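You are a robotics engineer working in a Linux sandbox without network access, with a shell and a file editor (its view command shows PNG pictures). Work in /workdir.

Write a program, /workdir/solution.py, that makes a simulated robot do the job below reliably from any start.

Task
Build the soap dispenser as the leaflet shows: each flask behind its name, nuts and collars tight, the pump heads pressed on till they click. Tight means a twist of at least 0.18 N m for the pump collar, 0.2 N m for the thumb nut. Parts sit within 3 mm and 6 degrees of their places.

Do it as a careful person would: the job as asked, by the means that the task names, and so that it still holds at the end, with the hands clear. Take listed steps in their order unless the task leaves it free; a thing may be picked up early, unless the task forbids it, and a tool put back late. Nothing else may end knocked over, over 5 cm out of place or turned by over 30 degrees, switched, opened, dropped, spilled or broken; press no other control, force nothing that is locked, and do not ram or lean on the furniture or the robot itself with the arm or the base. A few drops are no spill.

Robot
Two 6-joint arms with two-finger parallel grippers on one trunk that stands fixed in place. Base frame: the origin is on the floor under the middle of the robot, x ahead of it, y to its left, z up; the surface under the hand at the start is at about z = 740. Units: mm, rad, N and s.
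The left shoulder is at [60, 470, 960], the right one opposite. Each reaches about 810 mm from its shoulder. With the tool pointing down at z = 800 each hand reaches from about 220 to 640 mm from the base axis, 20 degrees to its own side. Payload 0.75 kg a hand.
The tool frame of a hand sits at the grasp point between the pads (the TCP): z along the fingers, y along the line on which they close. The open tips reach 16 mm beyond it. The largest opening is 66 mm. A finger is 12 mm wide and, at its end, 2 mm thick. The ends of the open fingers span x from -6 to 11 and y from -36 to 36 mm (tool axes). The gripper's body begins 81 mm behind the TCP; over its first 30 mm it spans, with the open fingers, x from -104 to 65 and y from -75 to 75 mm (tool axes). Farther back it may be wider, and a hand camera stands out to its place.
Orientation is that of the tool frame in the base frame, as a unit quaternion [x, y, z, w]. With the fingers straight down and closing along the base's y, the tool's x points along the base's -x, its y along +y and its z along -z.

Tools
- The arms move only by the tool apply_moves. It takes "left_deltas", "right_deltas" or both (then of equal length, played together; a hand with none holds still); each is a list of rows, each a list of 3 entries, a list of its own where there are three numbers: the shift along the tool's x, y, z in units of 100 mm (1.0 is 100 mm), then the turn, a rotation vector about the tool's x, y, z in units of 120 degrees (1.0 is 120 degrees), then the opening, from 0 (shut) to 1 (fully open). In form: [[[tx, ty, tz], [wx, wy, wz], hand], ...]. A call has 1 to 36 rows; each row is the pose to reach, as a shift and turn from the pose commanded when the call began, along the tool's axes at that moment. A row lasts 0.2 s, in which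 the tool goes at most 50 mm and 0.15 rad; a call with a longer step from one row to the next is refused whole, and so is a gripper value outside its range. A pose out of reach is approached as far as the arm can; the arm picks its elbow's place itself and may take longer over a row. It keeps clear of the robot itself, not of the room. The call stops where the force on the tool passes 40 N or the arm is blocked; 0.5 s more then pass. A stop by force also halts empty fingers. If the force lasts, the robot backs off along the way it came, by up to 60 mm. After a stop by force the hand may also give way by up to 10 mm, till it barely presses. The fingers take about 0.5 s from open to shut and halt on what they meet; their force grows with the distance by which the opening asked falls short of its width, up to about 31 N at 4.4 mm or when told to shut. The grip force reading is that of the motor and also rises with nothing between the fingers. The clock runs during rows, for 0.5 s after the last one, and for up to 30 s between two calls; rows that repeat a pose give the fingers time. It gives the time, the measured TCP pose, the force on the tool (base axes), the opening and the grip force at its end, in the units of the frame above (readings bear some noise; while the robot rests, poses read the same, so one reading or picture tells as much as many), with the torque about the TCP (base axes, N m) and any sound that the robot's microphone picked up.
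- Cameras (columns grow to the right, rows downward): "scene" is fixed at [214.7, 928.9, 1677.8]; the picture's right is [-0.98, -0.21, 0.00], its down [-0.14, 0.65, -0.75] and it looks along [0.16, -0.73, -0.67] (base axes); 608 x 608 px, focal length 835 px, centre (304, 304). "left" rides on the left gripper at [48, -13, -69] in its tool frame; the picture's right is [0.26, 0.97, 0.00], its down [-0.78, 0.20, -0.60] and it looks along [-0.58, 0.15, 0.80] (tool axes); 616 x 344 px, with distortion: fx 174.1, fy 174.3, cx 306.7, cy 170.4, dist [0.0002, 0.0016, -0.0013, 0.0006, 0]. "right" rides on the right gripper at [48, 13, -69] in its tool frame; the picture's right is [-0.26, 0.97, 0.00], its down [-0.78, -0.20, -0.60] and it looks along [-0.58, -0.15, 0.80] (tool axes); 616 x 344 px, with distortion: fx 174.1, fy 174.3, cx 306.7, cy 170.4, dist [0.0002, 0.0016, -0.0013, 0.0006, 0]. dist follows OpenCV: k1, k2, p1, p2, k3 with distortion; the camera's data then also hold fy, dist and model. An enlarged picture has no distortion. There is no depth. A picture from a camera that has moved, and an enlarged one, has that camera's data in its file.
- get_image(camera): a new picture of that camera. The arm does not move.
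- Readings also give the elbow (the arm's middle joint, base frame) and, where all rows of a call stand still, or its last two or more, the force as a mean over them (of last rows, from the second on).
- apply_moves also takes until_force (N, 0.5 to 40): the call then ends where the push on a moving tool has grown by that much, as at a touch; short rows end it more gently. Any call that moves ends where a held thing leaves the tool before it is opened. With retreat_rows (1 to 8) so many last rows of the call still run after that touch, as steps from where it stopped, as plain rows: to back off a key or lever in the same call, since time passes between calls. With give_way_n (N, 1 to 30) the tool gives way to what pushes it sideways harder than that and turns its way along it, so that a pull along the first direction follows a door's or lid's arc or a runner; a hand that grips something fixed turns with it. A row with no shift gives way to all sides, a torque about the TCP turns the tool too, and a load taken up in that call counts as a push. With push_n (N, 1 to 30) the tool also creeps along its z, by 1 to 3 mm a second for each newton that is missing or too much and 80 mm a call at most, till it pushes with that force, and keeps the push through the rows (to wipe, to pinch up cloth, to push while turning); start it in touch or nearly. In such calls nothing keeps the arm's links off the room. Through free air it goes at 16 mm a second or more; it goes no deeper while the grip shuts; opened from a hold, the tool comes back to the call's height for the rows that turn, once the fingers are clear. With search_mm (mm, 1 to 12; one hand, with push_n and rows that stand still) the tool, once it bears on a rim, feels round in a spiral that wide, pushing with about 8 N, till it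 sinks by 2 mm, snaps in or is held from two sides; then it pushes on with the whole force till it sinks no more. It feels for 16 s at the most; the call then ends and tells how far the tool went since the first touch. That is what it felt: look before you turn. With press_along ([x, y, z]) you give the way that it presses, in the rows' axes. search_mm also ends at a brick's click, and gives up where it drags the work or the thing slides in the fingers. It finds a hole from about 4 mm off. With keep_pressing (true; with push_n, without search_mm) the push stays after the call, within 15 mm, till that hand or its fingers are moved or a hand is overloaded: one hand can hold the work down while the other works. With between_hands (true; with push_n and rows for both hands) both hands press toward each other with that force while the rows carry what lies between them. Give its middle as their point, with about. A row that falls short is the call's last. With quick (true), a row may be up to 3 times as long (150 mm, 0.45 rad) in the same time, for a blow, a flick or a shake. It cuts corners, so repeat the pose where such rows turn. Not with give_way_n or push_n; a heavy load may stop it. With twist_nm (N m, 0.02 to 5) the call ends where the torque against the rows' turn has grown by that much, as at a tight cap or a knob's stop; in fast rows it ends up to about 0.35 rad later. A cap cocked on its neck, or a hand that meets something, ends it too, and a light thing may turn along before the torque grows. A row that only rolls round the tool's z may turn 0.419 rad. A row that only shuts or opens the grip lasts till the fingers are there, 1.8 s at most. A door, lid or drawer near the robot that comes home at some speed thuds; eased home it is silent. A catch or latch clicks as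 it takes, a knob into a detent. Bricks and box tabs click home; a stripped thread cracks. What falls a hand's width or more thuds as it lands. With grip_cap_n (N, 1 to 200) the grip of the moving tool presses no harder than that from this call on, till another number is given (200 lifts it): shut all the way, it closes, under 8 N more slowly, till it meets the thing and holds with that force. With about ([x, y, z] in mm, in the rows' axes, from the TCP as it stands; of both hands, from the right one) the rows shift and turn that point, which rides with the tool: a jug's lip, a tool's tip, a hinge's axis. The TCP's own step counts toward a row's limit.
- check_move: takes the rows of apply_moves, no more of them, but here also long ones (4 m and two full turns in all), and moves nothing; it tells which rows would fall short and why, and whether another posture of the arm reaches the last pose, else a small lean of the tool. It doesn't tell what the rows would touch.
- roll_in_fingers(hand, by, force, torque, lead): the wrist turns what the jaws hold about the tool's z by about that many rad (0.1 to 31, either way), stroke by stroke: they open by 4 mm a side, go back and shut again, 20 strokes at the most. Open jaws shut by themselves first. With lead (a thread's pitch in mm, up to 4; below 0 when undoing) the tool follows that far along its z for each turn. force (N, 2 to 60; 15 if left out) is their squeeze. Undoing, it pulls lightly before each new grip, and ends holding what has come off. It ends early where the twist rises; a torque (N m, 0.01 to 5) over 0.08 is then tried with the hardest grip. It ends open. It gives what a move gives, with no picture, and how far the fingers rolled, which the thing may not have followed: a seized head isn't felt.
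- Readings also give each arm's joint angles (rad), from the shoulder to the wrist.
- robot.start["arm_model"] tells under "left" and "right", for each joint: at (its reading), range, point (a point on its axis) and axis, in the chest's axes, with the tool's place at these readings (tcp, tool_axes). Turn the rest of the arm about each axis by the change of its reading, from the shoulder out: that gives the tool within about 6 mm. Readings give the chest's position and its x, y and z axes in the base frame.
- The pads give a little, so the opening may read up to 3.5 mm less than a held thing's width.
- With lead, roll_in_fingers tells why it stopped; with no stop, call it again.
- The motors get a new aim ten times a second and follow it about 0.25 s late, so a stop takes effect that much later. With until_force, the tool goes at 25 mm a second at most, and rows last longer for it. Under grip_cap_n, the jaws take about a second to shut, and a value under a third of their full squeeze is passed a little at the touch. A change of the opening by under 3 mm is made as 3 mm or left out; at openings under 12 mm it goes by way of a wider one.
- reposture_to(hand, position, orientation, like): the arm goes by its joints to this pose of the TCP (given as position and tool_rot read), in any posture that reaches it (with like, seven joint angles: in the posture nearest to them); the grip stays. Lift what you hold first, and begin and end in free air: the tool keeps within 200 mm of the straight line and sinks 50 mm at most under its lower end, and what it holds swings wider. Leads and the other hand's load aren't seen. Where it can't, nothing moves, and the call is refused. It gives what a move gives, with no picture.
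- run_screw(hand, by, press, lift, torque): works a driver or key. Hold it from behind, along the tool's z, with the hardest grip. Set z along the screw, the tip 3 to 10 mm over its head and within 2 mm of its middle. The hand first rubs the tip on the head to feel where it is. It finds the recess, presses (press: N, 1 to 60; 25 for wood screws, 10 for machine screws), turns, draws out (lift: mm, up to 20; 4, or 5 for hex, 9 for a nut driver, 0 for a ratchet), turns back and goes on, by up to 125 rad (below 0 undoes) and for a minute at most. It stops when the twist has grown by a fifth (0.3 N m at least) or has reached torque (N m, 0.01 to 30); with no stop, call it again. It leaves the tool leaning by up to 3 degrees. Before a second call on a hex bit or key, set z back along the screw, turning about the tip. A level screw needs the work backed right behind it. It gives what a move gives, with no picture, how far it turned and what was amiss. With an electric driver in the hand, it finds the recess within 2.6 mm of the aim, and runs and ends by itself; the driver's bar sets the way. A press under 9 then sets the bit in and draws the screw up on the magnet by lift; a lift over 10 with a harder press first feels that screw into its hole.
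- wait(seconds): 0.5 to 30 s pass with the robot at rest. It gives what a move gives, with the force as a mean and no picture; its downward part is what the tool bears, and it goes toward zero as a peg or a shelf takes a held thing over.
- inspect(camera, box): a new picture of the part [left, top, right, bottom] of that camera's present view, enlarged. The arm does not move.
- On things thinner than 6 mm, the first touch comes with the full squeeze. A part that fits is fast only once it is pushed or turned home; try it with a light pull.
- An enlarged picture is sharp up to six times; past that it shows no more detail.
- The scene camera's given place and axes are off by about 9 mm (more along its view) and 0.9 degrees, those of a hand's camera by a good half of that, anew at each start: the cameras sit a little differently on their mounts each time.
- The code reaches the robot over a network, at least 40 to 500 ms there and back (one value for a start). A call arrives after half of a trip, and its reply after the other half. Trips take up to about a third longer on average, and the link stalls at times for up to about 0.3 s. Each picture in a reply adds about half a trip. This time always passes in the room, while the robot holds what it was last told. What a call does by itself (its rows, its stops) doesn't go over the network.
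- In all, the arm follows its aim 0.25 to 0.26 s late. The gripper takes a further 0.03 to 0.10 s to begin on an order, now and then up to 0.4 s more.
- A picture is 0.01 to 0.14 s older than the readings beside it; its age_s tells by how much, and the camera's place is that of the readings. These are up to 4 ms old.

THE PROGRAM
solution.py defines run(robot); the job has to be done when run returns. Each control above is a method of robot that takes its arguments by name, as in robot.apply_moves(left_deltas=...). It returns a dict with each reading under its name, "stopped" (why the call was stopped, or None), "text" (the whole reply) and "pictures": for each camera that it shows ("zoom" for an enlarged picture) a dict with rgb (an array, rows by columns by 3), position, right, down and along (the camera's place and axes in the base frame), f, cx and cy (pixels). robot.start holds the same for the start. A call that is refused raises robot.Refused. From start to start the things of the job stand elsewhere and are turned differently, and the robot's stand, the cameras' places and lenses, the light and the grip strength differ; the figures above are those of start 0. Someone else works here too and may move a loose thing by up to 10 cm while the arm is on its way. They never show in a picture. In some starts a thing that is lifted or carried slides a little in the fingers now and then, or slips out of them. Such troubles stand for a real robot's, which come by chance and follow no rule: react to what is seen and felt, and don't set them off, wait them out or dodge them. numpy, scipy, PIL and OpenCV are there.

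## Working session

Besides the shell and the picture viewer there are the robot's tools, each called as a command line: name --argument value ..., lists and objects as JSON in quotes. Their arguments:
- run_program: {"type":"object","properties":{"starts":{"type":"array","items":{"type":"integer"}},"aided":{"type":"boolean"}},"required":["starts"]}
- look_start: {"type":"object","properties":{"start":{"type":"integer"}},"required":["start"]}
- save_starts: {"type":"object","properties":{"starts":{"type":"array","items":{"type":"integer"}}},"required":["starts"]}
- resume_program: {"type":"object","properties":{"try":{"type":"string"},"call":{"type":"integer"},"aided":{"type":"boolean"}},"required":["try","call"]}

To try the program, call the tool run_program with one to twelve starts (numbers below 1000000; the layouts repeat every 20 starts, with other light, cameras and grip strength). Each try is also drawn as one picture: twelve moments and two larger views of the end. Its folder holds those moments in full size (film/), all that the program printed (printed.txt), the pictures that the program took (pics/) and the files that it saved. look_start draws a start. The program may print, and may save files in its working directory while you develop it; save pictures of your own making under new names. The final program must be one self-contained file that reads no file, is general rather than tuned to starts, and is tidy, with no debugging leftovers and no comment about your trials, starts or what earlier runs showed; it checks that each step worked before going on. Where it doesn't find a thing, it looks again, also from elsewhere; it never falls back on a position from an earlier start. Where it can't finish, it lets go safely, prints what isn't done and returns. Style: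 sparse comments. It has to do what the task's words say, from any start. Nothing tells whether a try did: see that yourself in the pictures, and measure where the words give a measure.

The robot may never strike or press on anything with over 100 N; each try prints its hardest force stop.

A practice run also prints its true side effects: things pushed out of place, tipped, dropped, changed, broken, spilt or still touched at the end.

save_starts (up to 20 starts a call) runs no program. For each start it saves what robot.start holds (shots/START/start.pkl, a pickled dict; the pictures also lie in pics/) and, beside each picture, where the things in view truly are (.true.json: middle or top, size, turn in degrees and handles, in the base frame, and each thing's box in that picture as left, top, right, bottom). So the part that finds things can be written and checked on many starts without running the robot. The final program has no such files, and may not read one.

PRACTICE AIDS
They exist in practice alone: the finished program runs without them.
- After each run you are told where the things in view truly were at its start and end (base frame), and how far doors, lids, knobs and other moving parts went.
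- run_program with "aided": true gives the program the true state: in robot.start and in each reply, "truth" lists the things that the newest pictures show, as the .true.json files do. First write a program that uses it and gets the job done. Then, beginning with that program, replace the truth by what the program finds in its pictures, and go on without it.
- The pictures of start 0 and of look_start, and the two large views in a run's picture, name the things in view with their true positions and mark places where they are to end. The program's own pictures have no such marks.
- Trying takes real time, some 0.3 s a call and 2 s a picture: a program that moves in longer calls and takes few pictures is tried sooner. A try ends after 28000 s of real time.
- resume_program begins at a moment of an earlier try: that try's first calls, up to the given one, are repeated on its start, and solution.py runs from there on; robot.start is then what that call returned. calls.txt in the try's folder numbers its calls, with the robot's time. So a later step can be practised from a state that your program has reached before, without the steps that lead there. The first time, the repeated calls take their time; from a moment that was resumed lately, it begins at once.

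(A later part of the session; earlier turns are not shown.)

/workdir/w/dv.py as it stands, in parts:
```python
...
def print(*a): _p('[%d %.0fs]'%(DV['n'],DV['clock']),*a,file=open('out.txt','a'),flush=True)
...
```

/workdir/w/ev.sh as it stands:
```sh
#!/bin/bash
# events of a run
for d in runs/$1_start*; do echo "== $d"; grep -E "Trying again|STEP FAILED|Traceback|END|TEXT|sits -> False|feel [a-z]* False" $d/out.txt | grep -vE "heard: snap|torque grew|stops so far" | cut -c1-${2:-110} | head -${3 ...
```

run_program --starts '[97,98,99,100,101,102,103,104,105,106,107,108]'

```text
start 97: the program ran to its end; ended at 2165 s after 1234 calls; force stops 0; side effects: none; picture: runs/029_start97/film.png
truly, at the start (base frame, mm): shampoo flask middle [491.0, 218.0, 809.0], turned -93.0 degrees; pump insert middle [598.0, -169.0, 821.0], turned -88.0 degrees; body wash flask middle [580.0, 271.0, 809.0], turned -87.0 degrees; pump insert middle [600.0, -224.0, 821.0], turned -88.0 degrees; lotion flask middle [489.0, 308.0, 809.0], turned -81.0 degrees; pump insert middle [602.0, -279.0, 821.0], turned -88.0 degrees; locking yoke middle [353.0, 14.0, 766.0], turned -88.0 degrees; drip tray middle [414.0, 195.0, 761.0], turned 89.0 degrees; pump collar middle [513.0, -161.0, 760.0], turned -88.0 degrees; pump head middle [446.0, -161.0, 763.0], turned -34.0 degrees; pump collar middle [515.0, -224.0, 760.0], turned -88.0 degrees; pump head middle [434.0, -227.0, 763.0], turned -88.0 degrees; pump collar middle [517.0, -287.0, 760.0], turned -88.0 degrees; pump head middle [436.0, -290.0, 763.0], turned -88.0 degrees; thumb nut middle [359.0, -186.0, 758.0], turned -88.0 degrees; thumb nut middle [370.0, -275.0, 758.0], turned 167.0 degrees
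truly, at the end (base frame, mm): shampoo flask middle [551.0, 82.0, 821.0], turned 3.0 degrees; body wash flask middle [555.0, 22.0, 821.0], turned -87.0 degrees; pump insert middle [600.0, -224.0, 821.0], turned -88.0 degrees; lotion flask middle [558.0, -37.0, 821.0], turned 4.0 degrees; pump insert middle [602.0, -279.0, 821.0], turned -88.0 degrees; locking yoke middle [442.0, 117.0, 764.0], turned -113.0 degrees; drip tray middle [496.0, 20.0, 773.0], turned -86.0 degrees; pump collar middle [513.0, -162.0, 760.0], turned -88.0 degrees; pump head middle [446.0, -161.0, 763.0], turned -34.0 degrees; pump collar middle [515.0, -224.0, 760.0], turned -88.0 degrees; pump head middle [434.0, -227.0, 763.0], turned -88.0 degrees; pump head middle [436.0, -290.0, 763.0], turned -88.0 degrees; thumb nut middle [359.0, -186.0, 758.0], turned -88.0 degrees; thumb nut middle [370.0, -275.0, 758.0], turned 167.0 degrees

start 98: the program ran to its end; ended at 1817 s after 1434 calls; force stops 0; side effects: none; picture: runs/029_start98/film.png
truly, at the start (base frame, mm): shampoo flask middle [484.0, 257.0, 809.0], turned -100.0 degrees; pump insert middle [545.0, -139.0, 821.0], turned -95.0 degrees; body wash flask middle [588.0, 288.0, 809.0], turned 172.0 degrees; pump insert middle [540.0, -194.0, 821.0], turned -95.0 degrees; lotion flask middle [507.0, 331.0, 809.0], turned 13.0 degrees; pump insert middle [536.0, -249.0, 821.0], turned -95.0 degrees; locking yoke middle [322.0, 70.0, 766.0], turned -95.0 degrees; drip tray middle [413.0, 240.0, 761.0], turned -93.0 degrees; pump collar middle [461.0, -122.0, 760.0], turned -95.0 degrees; pump head middle [381.0, -115.0, 763.0], turned -95.0 degrees; pump collar middle [456.0, -185.0, 760.0],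 turned -95.0 degrees; pump head middle [375.0, -178.0, 763.0], turned -95.0 degrees; pump collar middle [450.0, -248.0, 760.0], turned -95.0 degrees; pump head middle [397.0, -242.0, 763.0], turned 7.0 degrees; thumb nut middle [305.0, -129.0, 758.0], turned -95.0 degrees; thumb nut middle [305.0, -210.0, 758.0], turned 101.0 degrees
truly, at the end (base frame, mm): shampoo flask middle [534.0, 112.0, 821.0], turned -6.0 degrees; pump insert middle [534.0, 112.0, 843.0], turned -17.0 degrees; body wash flask middle [528.0, 52.0, 821.0], turned 173.0 degrees; pump insert middle [529.0, 52.0, 843.0], turned 0.0 degrees; lotion flask middle [523.0, -7.0, 821.0], turned 84.0 degrees; pump insert middle [523.0, -7.0, 843.0], turned 4.0 degrees; locking yoke middle [529.0, 53.0, 857.0], turned 85.0 degrees; drip tray middle [469.0, 59.0, 773.0], turned 85.0 degrees; pump collar middle [528.0, 52.0, 875.0], turned 5.0 degrees; pump head middle [518.0, 53.0, 909.0], turned -95.0 degrees; pump collar middle [534.0, 112.0, 875.0], turned -135.0 degrees; pump head middle [523.0, 113.0, 909.0], turned -95.0 degrees; pump collar middle [523.0, -7.0, 875.0], turned -3.0 degrees; pump head middle [512.0, -6.0, 909.0], turned -93.0 degrees; thumb nut middle [538.0, 162.0, 866.0], turned -62.0 degrees; thumb nut middle [519.0, -57.0, 866.0], turned -152.0 degrees

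start 99: the program ran to its end; ended at 2535 s after 1621 calls; force stops 0; side effects: none; picture: runs/029_start99/film.png
truly, at the start (base frame, mm): shampoo flask middle [501.0, 321.0, 809.0], turned -92.0 degrees; pump insert middle [614.0, -64.0, 821.0], turned -87.0 degrees; body wash flask middle [588.0, 375.0, 809.0], turned -86.0 degrees; pump insert middle [617.0, -119.0, 821.0], turned -87.0 degrees; lotion flask middle [496.0, 411.0, 809.0], turned -80.0 degrees; pump insert middle [620.0, -174.0, 821.0], turned -87.0 degrees; locking yoke middle [365.0, 114.0, 766.0], turned -87.0 degrees; drip tray middle [358.0, 356.0, 761.0], turned 77.0 degrees; pump collar middle [529.0, -58.0, 760.0], turned -87.0 degrees; pump head middle [448.0, -62.0, 763.0], turned -87.0 degrees; pump collar middle [532.0, -121.0, 760.0], turned -87.0 degrees; pump head middle [451.0, -125.0, 763.0], turned -87.0 degrees; pump collar middle [535.0, -184.0, 760.0], turned -87.0 degrees; pump head middle [449.0, -187.0, 763.0], turned 70.0 degrees; thumb nut middle [375.0, -86.0, 758.0], turned -87.0 degrees; thumb nut middle [378.0, -156.0, 758.0], turned -87.0 degrees
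truly, at the end (base frame, mm): shampoo flask middle [570.0, 184.0, 821.0], turned 2.0 degrees; pump insert middle [576.0, 64.0, 843.0], turned -30.0 degrees; body wash flask middle [573.0, 124.0, 821.0], turned -88.0 degrees; pump insert middle [573.0, 125.0, 843.0], turned -8.0 degrees; lotion flask middle [576.0, 64.0, 821.0], turned 92.0 degrees; pump insert middle [571.0, 184.0, 843.0], turned -107.0 degrees; locking yoke middle [573.0, 125.0, 857.0], turned 93.0 degrees; drip tray middle [513.0, 123.0, 773.0], turned -87.0 degrees; pump collar middle [573.0, 124.0, 875.0], turned -151.0 degrees; pump head middle [563.0, 124.0, 909.0], turned -86.0 degrees; pump collar middle [576.0, 64.0, 875.0], turned 105.0 degrees; pump head middle [566.0, 64.0, 909.0], turned -87.0 degrees; pump collar middle [570.0, 184.0, 875.0], turned 143.0 degrees; pump head middle [560.0, 184.0, 909.0], turned -86.0 degrees; thumb nut middle [567.0, 234.0, 866.0], turned -69.0 degrees; thumb nut middle [578.0, 15.0, 866.0], turned 123.0 degrees

start 100: the program ran to its end; ended at 2248 s after 1286 calls; force stops 0; side effects: none; picture: runs/029_start100/film.png
truly, at the start (base frame, mm): shampoo flask middle [415.0, 245.0, 809.0], turned -93.0 degrees; pump insert middle [525.0, -141.0, 821.0], turned -88.0 degrees; body wash flask middle [503.0, 299.0, 809.0], turned -87.0 degrees; pump insert middle [527.0, -196.0, 821.0], turned -88.0 degrees; lotion flask middle [400.0, 317.0, 809.0], turned -16.0 degrees; pump insert middle [529.0, -251.0, 821.0], turned -88.0 degrees; locking yoke middle [278.0, 40.0, 766.0], turned -88.0 degrees; drip tray middle [309.0, 281.0, 761.0], turned -88.0 degrees; pump collar middle [440.0, -134.0, 760.0], turned -88.0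 degrees; pump head middle [359.0, -137.0, 763.0], turned -88.0 degrees; pump collar middle [442.0, -197.0, 760.0], turned -88.0 degrees; pump head middle [361.0, -200.0, 763.0], turned -88.0 degrees; pump collar middle [444.0, -260.0, 760.0], turned -88.0 degrees; pump head middle [364.0, -263.0, 763.0], turned -88.0 degrees; thumb nut middle [286.0, -160.0, 758.0], turned -88.0 degrees; thumb nut middle [288.0, -230.0, 758.0], turned -88.0 degrees
truly, at the end (base frame, mm): shampoo flask middle [482.0, 108.0, 821.0], turned 92.0 degrees; pump insert middle [482.0, 108.0, 843.0], turned -19.0 degrees; body wash flask middle [484.0, 48.0, 821.0], turned -89.0 degrees; pump insert middle [484.0, 49.0, 843.0], turned -8.0 degrees; lotion flask middle [487.0, -12.0, 821.0], turned 91.0 degrees; pump insert middle [487.0, -11.0, 843.0], turned 8.0 degrees; locking yoke middle [483.0, 47.0, 857.0], turned 92.0 degrees; drip tray middle [425.0, 47.0, 773.0], turned -88.0 degrees; pump collar middle [487.0, -12.0, 875.0], turned -40.0 degrees; pump head middle [473.0, 48.0, 909.0], turned -88.0 degrees; pump collar middle [482.0, 108.0, 875.0], turned -137.0 degrees; pump head middle [476.0, -12.0, 909.0], turned -87.0 degrees; pump collar middle [484.0, 48.0, 875.0], turned 32.0 degrees; pump head middle [472.0, 108.0, 909.0], turned -88.0 degrees; thumb nut middle [480.0, 158.0, 866.0], turned 63.0 degrees; thumb nut middle [489.0, -62.0, 866.0], turned 47.0 degrees

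start 101: the program ran to its end; ended at 2078 s after 1479 calls; force stops 0; side effects: none; picture: runs/029_start101/film.png
truly, at the start (base frame, mm): shampoo flask middle [497.0, 306.0, 809.0], turned -96.0 degrees; pump insert middle [584.0, -85.0, 821.0], turned -91.0 degrees; body wash flask middle [588.0, 355.0, 809.0], turned -90.0 degrees; pump insert middle [583.0, -140.0, 821.0], turned -91.0 degrees; lotion flask middle [499.0, 396.0, 809.0], turned -84.0 degrees; pump insert middle [582.0, -195.0, 821.0], turned -91.0 degrees; locking yoke middle [348.0, 109.0, 766.0], turned -91.0 degrees; drip tray middle [365.0, 331.0, 761.0], turned 44.0 degrees; pump collar middle [499.0, -74.0, 760.0], turned -91.0 degrees; pump head middle [419.0, -72.0, 763.0], turned -91.0 degrees; pump collar middle [498.0, -137.0, 760.0], turned -91.0 degrees; pump head middle [417.0, -135.0, 763.0], turned -91.0 degrees; pump collar middle [497.0, -200.0, 760.0], turned -91.0 degrees; pump head middle [416.0, -198.0, 763.0], turned -91.0 degrees; thumb nut middle [324.0, -86.0, 758.0], turned -178.0 degrees; thumb nut middle [342.0, -160.0, 758.0], turned -91.0 degrees
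truly, at the end (base frame, mm): shampoo flask middle [557.0, 164.0, 821.0], turned -2.0 degrees; pump insert middle [554.0, 45.0, 843.0], turned -120.0 degrees; body wash flask middle [555.0, 105.0, 821.0], turned -92.0 degrees; pump insert middle [557.0, 165.0, 843.0], turned -131.0 degrees; lotion flask middle [554.0, 45.0, 821.0], turned -2.0 degrees; pump insert middle [556.0, 105.0, 843.0], turned 1.0 degrees; locking yoke middle [556.0, 105.0, 857.0], turned 88.0 degrees; drip tray middle [496.0, 107.0, 773.0], turned 89.0 degrees; pump collar middle [555.0, 105.0, 875.0], turned -139.0 degrees; pump head middle [545.0, 105.0, 909.0], turned -91.0 degrees; pump collar middle [557.0, 164.0, 875.0], turned -60.0 degrees; pump head middle [543.0, 45.0, 909.0], turned -90.0 degrees; pump collar middle [554.0, 45.0, 875.0], turned -30.0 degrees; pump head middle [546.0, 165.0, 909.0], turned -92.0 degrees; thumb nut middle [558.0, 215.0, 866.0], turned -179.0 degrees; thumb nut middle [552.0, -5.0, 866.0], turned 98.0 degrees

start 102: the program ran to its end; ended at 1918 s after 1429 calls; force stops 0; side effects: none; picture: runs/029_start102/film.png
truly, at the start (base frame, mm): shampoo flask middle [496.0, 226.0, 809.0], turned -97.0 degrees; pump insert middle [574.0, -168.0, 821.0], turned -92.0 degrees; body wash flask middle [588.0, 272.0, 809.0], turned -91.0 degrees; pump insert middle [572.0, -223.0, 821.0], turned -92.0 degrees; lotion flask middle [500.0, 316.0, 809.0], turned -85.0 degrees; pump insert middle [569.0, -278.0, 821.0], turned -92.0 degrees; locking yoke middle [342.0, 32.0, 766.0], turned -92.0 degrees; drip tray middle [393.0, 270.0, 761.0], turned -92.0 degrees; pump collar middle [489.0, -154.0, 760.0], turned -92.0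 degrees; pump head middle [409.0, -151.0, 763.0], turned -92.0 degrees; pump collar middle [487.0, -217.0, 760.0], turned -92.0 degrees; pump head middle [406.0, -214.0, 763.0], turned -92.0 degrees; pump collar middle [472.0, -277.0, 760.0], turned -13.0 degrees; pump head middle [403.0, -277.0, 763.0], turned -92.0 degrees; thumb nut middle [334.0, -167.0, 758.0], turned -92.0 degrees; thumb nut middle [333.0, -256.0, 758.0], turned 45.0 degrees
truly, at the end (base frame, mm): shampoo flask middle [552.0, 83.0, 821.0], turned 176.0 degrees; pump insert middle [549.0, 24.0, 843.0], turned -7.0 degrees; body wash flask middle [549.0, 23.0, 821.0], turned 176.0 degrees; pump insert middle [545.0, -36.0, 843.0], turned -22.0 degrees; lotion flask middle [545.0, -37.0, 821.0], turned 175.0 degrees; locking yoke middle [549.0, 22.0, 857.0], turned -93.0 degrees; drip tray middle [490.0, 27.0, 773.0], turned -93.0 degrees; pump collar middle [549.0, 23.0, 875.0], turned -56.0 degrees; pump head middle [534.0, -36.0, 909.0], turned -92.0 degrees; pump collar middle [552.0, 83.0, 875.0], turned -134.0 degrees; pump head middle [541.0, 83.0, 909.0], turned -93.0 degrees; pump collar middle [545.0, -37.0, 875.0], turned 58.0 degrees; pump head middle [538.0, 24.0, 909.0], turned -93.0 degrees; thumb nut middle [554.0, 133.0, 866.0], turned -47.0 degrees; thumb nut middle [543.0, -86.0, 866.0], turned -172.0 degrees

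start 103: the program ran to its end; ended at 1945 s after 1499 calls; force stops 0; side effects: none; picture: runs/029_start103/film.png
truly, at the start (base frame, mm): shampoo flask middle [493.0, 290.0, 809.0], turned -54.0 degrees; pump insert middle [571.0, -89.0, 821.0], turned -89.0 degrees; body wash flask middle [562.0, 350.0, 809.0], turned -88.0 degrees; pump insert middle [571.0, -144.0, 821.0], turned -89.0 degrees; lotion flask middle [465.0, 371.0, 809.0], turned 136.0 degrees; pump insert middle [572.0, -199.0, 821.0], turned -89.0 degrees; locking yoke middle [329.0, 98.0, 766.0], turned -89.0 degrees; drip tray middle [328.0, 323.0, 761.0], turned -53.0 degrees; pump collar middle [490.0, -68.0, 760.0], turned 23.0 degrees; pump head middle [419.0, -80.0, 763.0], turned -62.0 degrees; pump collar middle [486.0, -143.0, 760.0], turned -89.0 degrees; pump head middle [429.0, -142.0, 763.0], turned -157.0 degrees; pump collar middle [487.0, -206.0, 760.0], turned -89.0 degrees; pump head middle [427.0, -218.0, 763.0], turned -26.0 degrees; thumb nut middle [339.0, -93.0, 758.0], turned 34.0 degrees; thumb nut middle [351.0, -168.0, 758.0], turned -175.0 degrees
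truly, at the end (base frame, mm): shampoo flask middle [535.0, 159.0, 821.0], turned 178.0 degrees; pump insert middle [536.0, 159.0, 843.0], turned -63.0 degrees; body wash flask middle [536.0, 99.0, 821.0], turned -91.0 degrees; pump insert middle [536.0, 99.0, 843.0], turned -20.0 degrees; lotion flask middle [535.0, 39.0, 821.0], turned -1.0 degrees; pump insert middle [536.0, 38.0, 843.0], turned 2.0 degrees; locking yoke middle [535.0, 98.0, 857.0], turned 90.0 degrees; drip tray middle [476.0, 100.0, 773.0], turned 90.0 degrees; pump collar middle [536.0, 99.0, 875.0], turned 25.0 degrees; pump head middle [525.0, 38.0, 909.0], turned -91.0 degrees; pump collar middle [535.0, 159.0, 875.0], turned -165.0 degrees; pump head middle [526.0, 99.0, 909.0], turned -88.0 degrees; pump collar middle [535.0, 39.0, 875.0], turned -32.0 degrees; pump head middle [525.0, 158.0, 909.0], turned -88.0 degrees; thumb nut middle [536.0, 209.0, 866.0], turned 40.0 degrees; thumb nut middle [535.0, -11.0, 866.0], turned -37.0 degrees

start 104: the program ran to its end; ended at 1864 s after 1421 calls; force stops 0; side effects: none; picture: runs/029_start104/film.png
truly, at the start (base frame, mm): shampoo flask middle [457.0, 222.0, 809.0], turned -92.0 degrees; pump insert middle [571.0, -163.0, 821.0], turned -87.0 degrees; body wash flask middle [544.0, 276.0, 809.0], turned -86.0 degrees; pump insert middle [574.0, -218.0, 821.0], turned -87.0 degrees; lotion flask middle [465.0, 301.0, 809.0], turned 12.0 degrees; pump insert middle [577.0, -273.0, 821.0], turned -87.0 degrees; locking yoke middle [322.0, 15.0, 766.0], turned -87.0 degrees; drip tray middle [374.0, 204.0, 761.0], turned 92.0 degrees; pump collar middle [486.0, -157.0, 760.0], turned -87.0 degrees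; pump head middle [405.0, -161.0, 763.0], turned -87.0 degrees; pump collar middle [471.0, -217.0, 760.0], turned -26.0 degrees; pump head middle [408.0, -224.0, 763.0], turned -87.0 degrees; pump collar middle [492.0, -283.0, 760.0], turned -87.0 degrees; pump head middle [411.0, -287.0, 763.0], turned -87.0 degrees; thumb nut middle [332.0, -185.0, 758.0], turned -87.0 degrees; thumb nut middle [335.0, -255.0, 758.0], turned -87.0 degrees
truly, at the end (base frame, mm): shampoo flask middle [526.0, 84.0, 821.0], turned 2.0 degrees; pump insert middle [532.0, -36.0, 843.0], turned -100.0 degrees; body wash flask middle [529.0, 24.0, 821.0], turned -88.0 degrees; pump insert middle [529.0, 25.0, 843.0], turned -118.0 degrees; lotion flask middle [531.0, -35.0, 821.0], turned 92.0 degrees; locking yoke middle [528.0, 24.0, 857.0], turned -87.0 degrees; drip tray middle [470.0, 23.0, 773.0], turned -87.0 degrees; pump head middle [521.0, -36.0, 909.0], turned -87.0 degrees; pump collar middle [531.0, -35.0, 875.0], turned 25.0 degrees; pump head middle [515.0, 84.0, 909.0], turned -87.0 degrees; pump collar middle [529.0, 24.0, 875.0], turned -15.0 degrees; pump head middle [518.0, 24.0, 909.0], turned -87.0 degrees; thumb nut middle [524.0, 135.0, 866.0], turned -120.0 degrees; thumb nut middle [534.0, -85.0, 866.0], turned 83.0 degrees

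start 105: the program ran to its end; ended at 2326 s after 1719 calls; force stops 0; side effects: none; picture: runs/029_start105/film.png
truly, at the start (base frame, mm): shampoo flask middle [526.0, 183.0, 809.0], turned -100.0 degrees; pump insert middle [590.0, -213.0, 821.0], turned -95.0 degrees; body wash flask middle [620.0, 226.0, 809.0], turned -94.0 degrees; pump insert middle [586.0, -268.0, 821.0], turned -95.0 degrees; lotion flask middle [549.0, 283.0, 809.0], turned -118.0 degrees; pump insert middle [581.0, -323.0, 821.0], turned -95.0 degrees; locking yoke middle [366.0, -5.0, 766.0], turned -95.0 degrees; drip tray middle [425.0, 231.0, 761.0], turned -95.0 degrees; pump collar middle [506.0, -196.0, 760.0], turned -95.0 degrees; pump head middle [425.0, -190.0, 763.0], turned -95.0 degrees; pump collar middle [501.0, -259.0, 760.0], turned -95.0 degrees; pump head middle [421.0, -253.0, 763.0], turned -95.0 degrees; pump collar middle [496.0, -322.0, 760.0], turned -95.0 degrees; pump head middle [416.0, -316.0, 763.0], turned -95.0 degrees; thumb nut middle [369.0, -194.0, 758.0], turned 92.0 degrees; thumb nut middle [356.0, -271.0, 758.0], turned -99.0 degrees
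truly, at the end (base frame, mm): shampoo flask middle [578.0, 39.0, 821.0], turned 175.0 degrees; pump insert middle [572.0, -20.0, 843.0], turned -3.0 degrees; body wash flask middle [572.0, -21.0, 821.0], turned -97.0 degrees; pump insert middle [568.0, -81.0, 843.0], turned -57.0 degrees; lotion flask middle [567.0, -81.0, 821.0], turned 175.0 degrees; pump insert middle [578.0, 38.0, 843.0], turned -145.0 degrees; locking yoke middle [573.0, -22.0, 857.0], turned -95.0 degrees; drip tray middle [513.0, -17.0, 773.0], turned 85.0 degrees; pump collar middle [567.0, -81.0, 875.0], turned -31.0 degrees; pump head middle [562.0, -19.0, 909.0], turned -95.0 degrees; pump collar middle [572.0, -21.0, 875.0], turned 13.0 degrees; pump head middle [567.0, 39.0, 909.0], turned -96.0 degrees; pump collar middle [578.0, 39.0, 875.0], turned -142.0 degrees; pump head middle [557.0, -80.0, 909.0], turned -94.0 degrees; thumb nut middle [563.0, -130.0, 866.0], turned -87.0 degrees; thumb nut middle [581.0, 89.0, 866.0], turned 11.0 degrees

start 106: the program ran to its end; ended at 1651 s after 1280 calls; force stops 0; side effects: none; picture: runs/029_start106/film.png
truly, at the start (base frame, mm): shampoo flask middle [463.0, 190.0, 809.0], turned -66.0 degrees; pump insert middle [513.0, -197.0, 821.0], turned -96.0 degrees; body wash flask middle [557.0, 241.0, 809.0], turned -95.0 degrees; pump insert middle [507.0, -251.0, 821.0], turned -96.0 degrees; lotion flask middle [472.0, 291.0, 809.0], turned -89.0 degrees; pump insert middle [501.0, -306.0, 821.0], turned -96.0 degrees; locking yoke middle [296.0, 19.0, 766.0], turned -96.0 degrees; drip tray middle [380.0, 228.0, 761.0], turned -94.0 degrees; pump collar middle [430.0, -177.0, 760.0], turned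 -96.0 degrees; pump head middle [367.0, -172.0, 763.0], turned -75.0 degrees; pump collar middle [423.0, -240.0, 760.0], turned -96.0 degrees; pump head middle [342.0, -231.0, 763.0], turned -96.0 degrees; pump collar middle [415.0, -303.0, 760.0], turned -96.0 degrees; pump head middle [335.0, -294.0, 763.0], turned -96.0 degrees; thumb nut middle [267.0, -194.0, 758.0], turned -93.0 degrees; thumb nut middle [265.0, -249.0, 758.0], turned -96.0 degrees
truly, at the end (base frame, mm): shampoo flask middle [509.0, 56.0, 821.0], turned 175.0 degrees; pump insert middle [501.0, -3.0, 843.0], turned -2.0 degrees; body wash flask middle [502.0, -4.0, 821.0], turned 172.0 degrees; pump insert middle [495.0, -63.0, 843.0], turned 29.0 degrees; lotion flask middle [495.0, -63.0, 821.0], turned 83.0 degrees; pump insert middle [509.0, 56.0, 843.0], turned -126.0 degrees; locking yoke middle [502.0, -3.0, 857.0], turned -96.0 degrees; drip tray middle [443.0, 3.0, 773.0], turned -96.0 degrees; pump collar middle [495.0, -63.0, 875.0], turned -36.0 degrees; pump head middle [484.0, -62.0, 909.0], turned -95.0 degrees; pump collar middle [502.0, -4.0, 875.0], turned -6.0 degrees; pump head middle [491.0, -2.0, 909.0], turned -96.0 degrees; pump collar middle [509.0, 56.0, 875.0], turned 28.0 degrees; pump head middle [498.0, 57.0, 909.0], turned -97.0 degrees; thumb nut middle [514.0, 105.0, 866.0], turned 121.0 degrees; thumb nut middle [489.0, -113.0, 866.0], turned 119.0 degrees

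start 107: the program ran to its end; ended at 2139 s after 1572 calls; force stops 0; side effects: none; picture: runs/029_start107/film.png
truly, at the start (base frame, mm): shampoo flask middle [484.0, 226.0, 809.0], turned 19.0 degrees; pump insert middle [607.0, -146.0, 821.0], turned -88.0 degrees; body wash flask middle [591.0, 294.0, 809.0], turned -87.0 degrees; pump insert middle [609.0, -201.0, 821.0], turned -88.0 degrees; lotion flask middle [500.0, 331.0, 809.0], turned -81.0 degrees; pump insert middle [610.0, -256.0, 821.0], turned -88.0 degrees; locking yoke middle [362.0, 38.0, 766.0], turned -88.0 degrees; drip tray middle [340.0, 270.0, 761.0], turned -112.0 degrees; pump collar middle [522.0, -138.0, 760.0], turned -88.0 degrees; pump head middle [427.0, -144.0, 763.0], turned -161.0 degrees; pump collar middle [524.0, -201.0, 760.0], turned -88.0 degrees; pump head middle [443.0, -203.0, 763.0], turned -88.0 degrees; pump collar middle [512.0, -273.0, 760.0], turned 142.0 degrees; pump head middle [445.0, -266.0, 763.0], turned -88.0 degrees; thumb nut middle [353.0, -172.0, 758.0], turned -81.0 degrees; thumb nut middle [370.0, -232.0, 758.0], turned -88.0 degrees
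truly, at the end (base frame, mm): shampoo flask middle [568.0, 102.0, 821.0], turned -90.0 degrees; pump insert middle [568.0, 102.0, 843.0], turned -11.0 degrees; body wash flask middle [569.0, 43.0, 821.0], turned -179.0 degrees; pump insert middle [569.0, 43.0, 843.0], turned -23.0 degrees; lotion flask middle [570.0, -17.0, 821.0], turned -178.0 degrees; pump insert middle [570.0, -17.0, 843.0], turned -11.0 degrees; locking yoke middle [569.0, 42.0, 857.0], turned -88.0 degrees; drip tray middle [510.0, 43.0, 773.0], turned 91.0 degrees; pump collar middle [568.0, 102.0, 875.0], turned -153.0 degrees; pump head middle [558.0, 42.0, 909.0], turned -88.0 degrees; pump collar middle [569.0, 43.0, 875.0], turned -107.0 degrees; pump head middle [559.0, -17.0, 909.0], turned -88.0 degrees; pump collar middle [570.0, -17.0, 875.0], turned 81.0 degrees; pump head middle [558.0, 102.0, 909.0], turned -88.0 degrees; thumb nut middle [566.0, 153.0, 866.0], turned -34.0 degrees; thumb nut middle [571.0, -67.0, 866.0], turned 73.0 degrees

start 108: the program ran to its end; ended at 2073 s after 1354 calls; force stops 0; side effects: none; picture: runs/029_start108/film.png
truly, at the start (base frame, mm): shampoo flask middle [469.0, 301.0, 809.0], turned -95.0 degrees; pump insert middle [564.0, -89.0, 821.0], turned -90.0 degrees; body wash flask middle [559.0, 351.0, 809.0], turned -89.0 degrees; pump insert middle [564.0, -144.0, 821.0], turned -90.0 degrees; lotion flask middle [469.0, 391.0, 809.0], turned -83.0 degrees; pump insert middle [564.0, -199.0, 821.0], turned -90.0 degrees; locking yoke middle [324.0, 101.0, 766.0], turned -90.0 degrees; drip tray middle [315.0, 334.0, 761.0], turned 71.0 degrees; pump collar middle [482.0, -92.0, 760.0], turned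 -104.0 degrees; pump head middle [398.0, -79.0, 763.0], turned -90.0 degrees; pump collar middle [494.0, -154.0, 760.0], turned 158.0 degrees; pump head middle [388.0, -151.0, 763.0], turned 156.0 degrees; pump collar middle [479.0, -205.0, 760.0], turned -90.0 degrees; pump head middle [398.0, -205.0, 763.0], turned -90.0 degrees; thumb nut middle [324.0, -99.0, 758.0], turned -90.0 degrees; thumb nut middle [324.0, -169.0, 758.0], turned -90.0 degrees
truly, at the end (base frame, mm): shampoo flask middle [532.0, 161.0, 821.0], turned 89.0 degrees; pump insert middle [532.0, 161.0, 843.0], turned -14.0 degrees; body wash flask middle [532.0, 100.0, 821.0], turned -90.0 degrees; pump insert middle [532.0, 41.0, 843.0], turned -144.0 degrees; lotion flask middle [532.0, 40.0, 821.0], turned 89.0 degrees; pump insert middle [532.0, 100.0, 843.0], turned -139.0 degrees; locking yoke middle [531.0, 100.0, 857.0], turned 90.0 degrees; drip tray middle [473.0, 101.0, 773.0], turned -90.0 degrees; pump collar middle [532.0, 100.0, 875.0], turned -170.0 degrees; pump head middle [521.0, 100.0, 909.0], turned -89.0 degrees; pump collar middle [532.0, 161.0, 875.0], turned 65.0 degrees; pump head middle [521.0, 161.0, 909.0], turned -90.0 degrees; pump collar middle [532.0, 40.0, 875.0], turned -17.0 degrees; pump head middle [521.0, 41.0, 909.0], turned -90.0 degrees; thumb nut middle [531.0, 211.0, 866.0], turned -55.0 degrees; thumb nut middle [531.0, -9.0, 866.0], turned 83.0 degrees
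```

```bash
cd /workdir; w/ev.sh 029 80 7 | grep -v END | sed 's/runs.029_start//'; grep -E "comb.* 22 |reach_for|Trying again|take ->" runs/029_start97/out.txt | awk '/yoke/{p=1} p' | sed 's/\.[0-9] / /g; s/ | .*//' | cut -c1-100 | head -14
```

```text
== 100
== 101
== 102
== 103
[279 290s]    TEXT stopped in row 3 (left hand): the held thing left the tool; t
[279 290s] Trying again: the left arm was stopped: stopped in row 3 (left hand):
[1458 1900s] sits -> False head 1.1 -4.8 0.5 0.0 0.0 0.3
== 104
== 105
[69 84s] sits -> False tray 1.7 -0.9 4.2 -0.0 2.1 0.5
[128 156s]    TEXT stopped in row 5 (left hand): the held thing left the tool; t
[128 156s] Trying again: the left arm was stopped: stopped in row 5 (left hand):
[352 423s]   feel yoke False |0.3 0.4 28.6 f1|0.4 0.3 27.3 f0|-0.1 0.5 24.5 f0|0
[362 433s]    TEXT right hand out of reach, approached as far as the arm can: ro
[362 433s] Trying again: the right arm was stopped: out of reach
[421 507s]    TEXT stopped in row 4 (right hand): the held thing left the tool; 
== 106
== 107
== 108
[41 53s] Trying again: the tray is not where it was
== 97
[243 271s]   feel yoke False |-0.4 1.2 29.4 f-1|0.5 0.6 27.5 f0|1.2 0.2 26.5 f2|
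[247 276s]    TEXT stopped in row 1 (left hand): the held thing left the tool; t
[247 276s] Trying again: the left arm was stopped: stopped in row 1 (left hand):
[264 300s] Trying again: no hand can take the yoke
[390 536s] Trying again: no hand can take the yoke
[508 760s] Trying again: no hand can take the yoke
[640 1008s] Trying again: no hand can take the yoke
== 98
[75 78s] sits -> False tray -0.4 -1.9 0.3 -2.2 1.2 0.2
[281 290s]   feel yoke False |-1.2 0.6 33.5 f-1|0.9 0.2 32.8 f0|1.7 0.3 31.4 f2|
== 99
[208 219s] reach_for yoke left cost 5 direct True tilt 44 az -90 at -205 0 764.0
[217 229s] reach_for -> None -1 1 0.2
[219 232s] take -> None width 41.2
[247 276s] Trying again: the left arm was stopped: stopped in row 1 (left hand): the held thing left
[264 300s] comb yoke left -107 100 764 22 1.00/742 -106 101 764 L7
[264 300s] Trying again: no hand can take the yoke
[354 458s] comb yoke right 99 -207 755 22 
[368 485s] comb yoke right -255 16 748 22 0.69/452 -255 -26 743 L35
[390 536s] comb yoke left -106 101 763 22 1.00/701 -106 101 764 L7
[390 536s] Trying again: no hand can take the yoke
[472 683s] comb yoke right 100 -199 754 22 
[479 689s] comb yoke right 99 -195 755 22 
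[508 760s] comb yoke left -106 100 763 22 1.00/706 -106 101 764 L8
[508 760s] Trying again: no hand can take the yoke
```

```bash
cd /workdir; python3 - <<'EOF'
import glob,re
n=ok=0
for f in sorted(glob.glob('runs/02[4579]_start*/out.txt')):
    L=open(f).read().split('\n');R=[]
    for i,l in enumerate(L):
        if 'feel yoke' in l:
            pe=[x for x in L[:i] if 'pose err' in x][-1].split('pose err')[1];tr=l.split('|');w=[k for k,t in enumerate(tr) if t.startswith('w')]
            R.append((l.split()[4],len(w),pe,tr[w[0]-1] if w else '',tr[-1]))
    if R:
        n+=1;ok+=R[0][0]=='True'
        if R[0][0]!='True':
            for r in R[:3]: print(f[5:-8].replace('_start',' '),r[0][0],'w%d'%r[1],'err',r[2],'| blk',r[3],'| end',r[4])
        else: globals().setdefault('W',[]).append(R[0][1])
print(ok,n,W)
EOF
```

```text
027 44 F w3 err  1.4 0.9 41.0 -0.3 0.2 -0.0 az -89 | blk 2.7 -0.3 22.7 f8 | end -2.8 -0.8 15.4 f6 rot -0.9 -0.2 1.0
027 44 F w3 err  0.4 1.1 38.6 -0.0 -0.2 0.1 az -92 | blk 1.8 0.3 23.5 f8 | end -1.0 -0.8 8.2 f7 rot -0.6 -0.4 0.9
027 44 T w3 err  -2.1 -0.0 45.8 -0.2 -0.2 -0.1 az -90 | blk 1.5 -0.1 23.6 f5 | end -0.4 -1.4 3.6 f6 rot -0.2 -0.0 0.1
029 105 F w3 err  1.3 1.7 40.9 -1.2 0.1 -0.2 az 89 | blk -0.0 1.2 13.1 f7 | end 0.2 0.7 12.7 f6 rot 0.1 0.0 -0.0
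029 105 N w0 err  -11.8 -10.8 34.2 -1.0 0.6 0.1 az 90 | blk  | end [362 433s]   feel yoke None  rot -0.7 0.1 0.4
029 105 T w2 err  -8.4 -10.2 46.1 0.4 0.2 -0.1 az 89 | blk 1.5 2.4 17.8 f6 | end 1.3 -0.2 2.8 f7 rot 0.7 0.1 -0.8
029 97 F w3 err  -0.6 1.4 36.0 0.1 0.6 -0.0 az -90 | blk 0.7 -0.7 22.8 f6 | end 0.2 0.2 19.5 f5 rot -1.4 -0.3 0.8
029 98 F w3 err  2.5 -1.5 41.2 -0.3 0.1 -0.0 az -90 | blk 2.0 0.1 22.6 f8 | end 1.2 0.3 20.8 f7 rot 0.8 1.3 0.6
029 98 T w2 err  0.8 -0.7 41.7 -0.5 0.1 0.2 az -90 | blk 1.3 -0.5 8.6 f11 | end -0.3 0.1 1.1 f6 rot 0.3 0.9 0.3
32 36 [0, 0, 0, 3, 0, 0, 0, 2, 1, 0, 1, 0, 2, 3, 2, 0, 0, 0, 1, 1, 1, 0, 0, 0, 0, 1, 1, 3, 0, 1, 1, 1]
```

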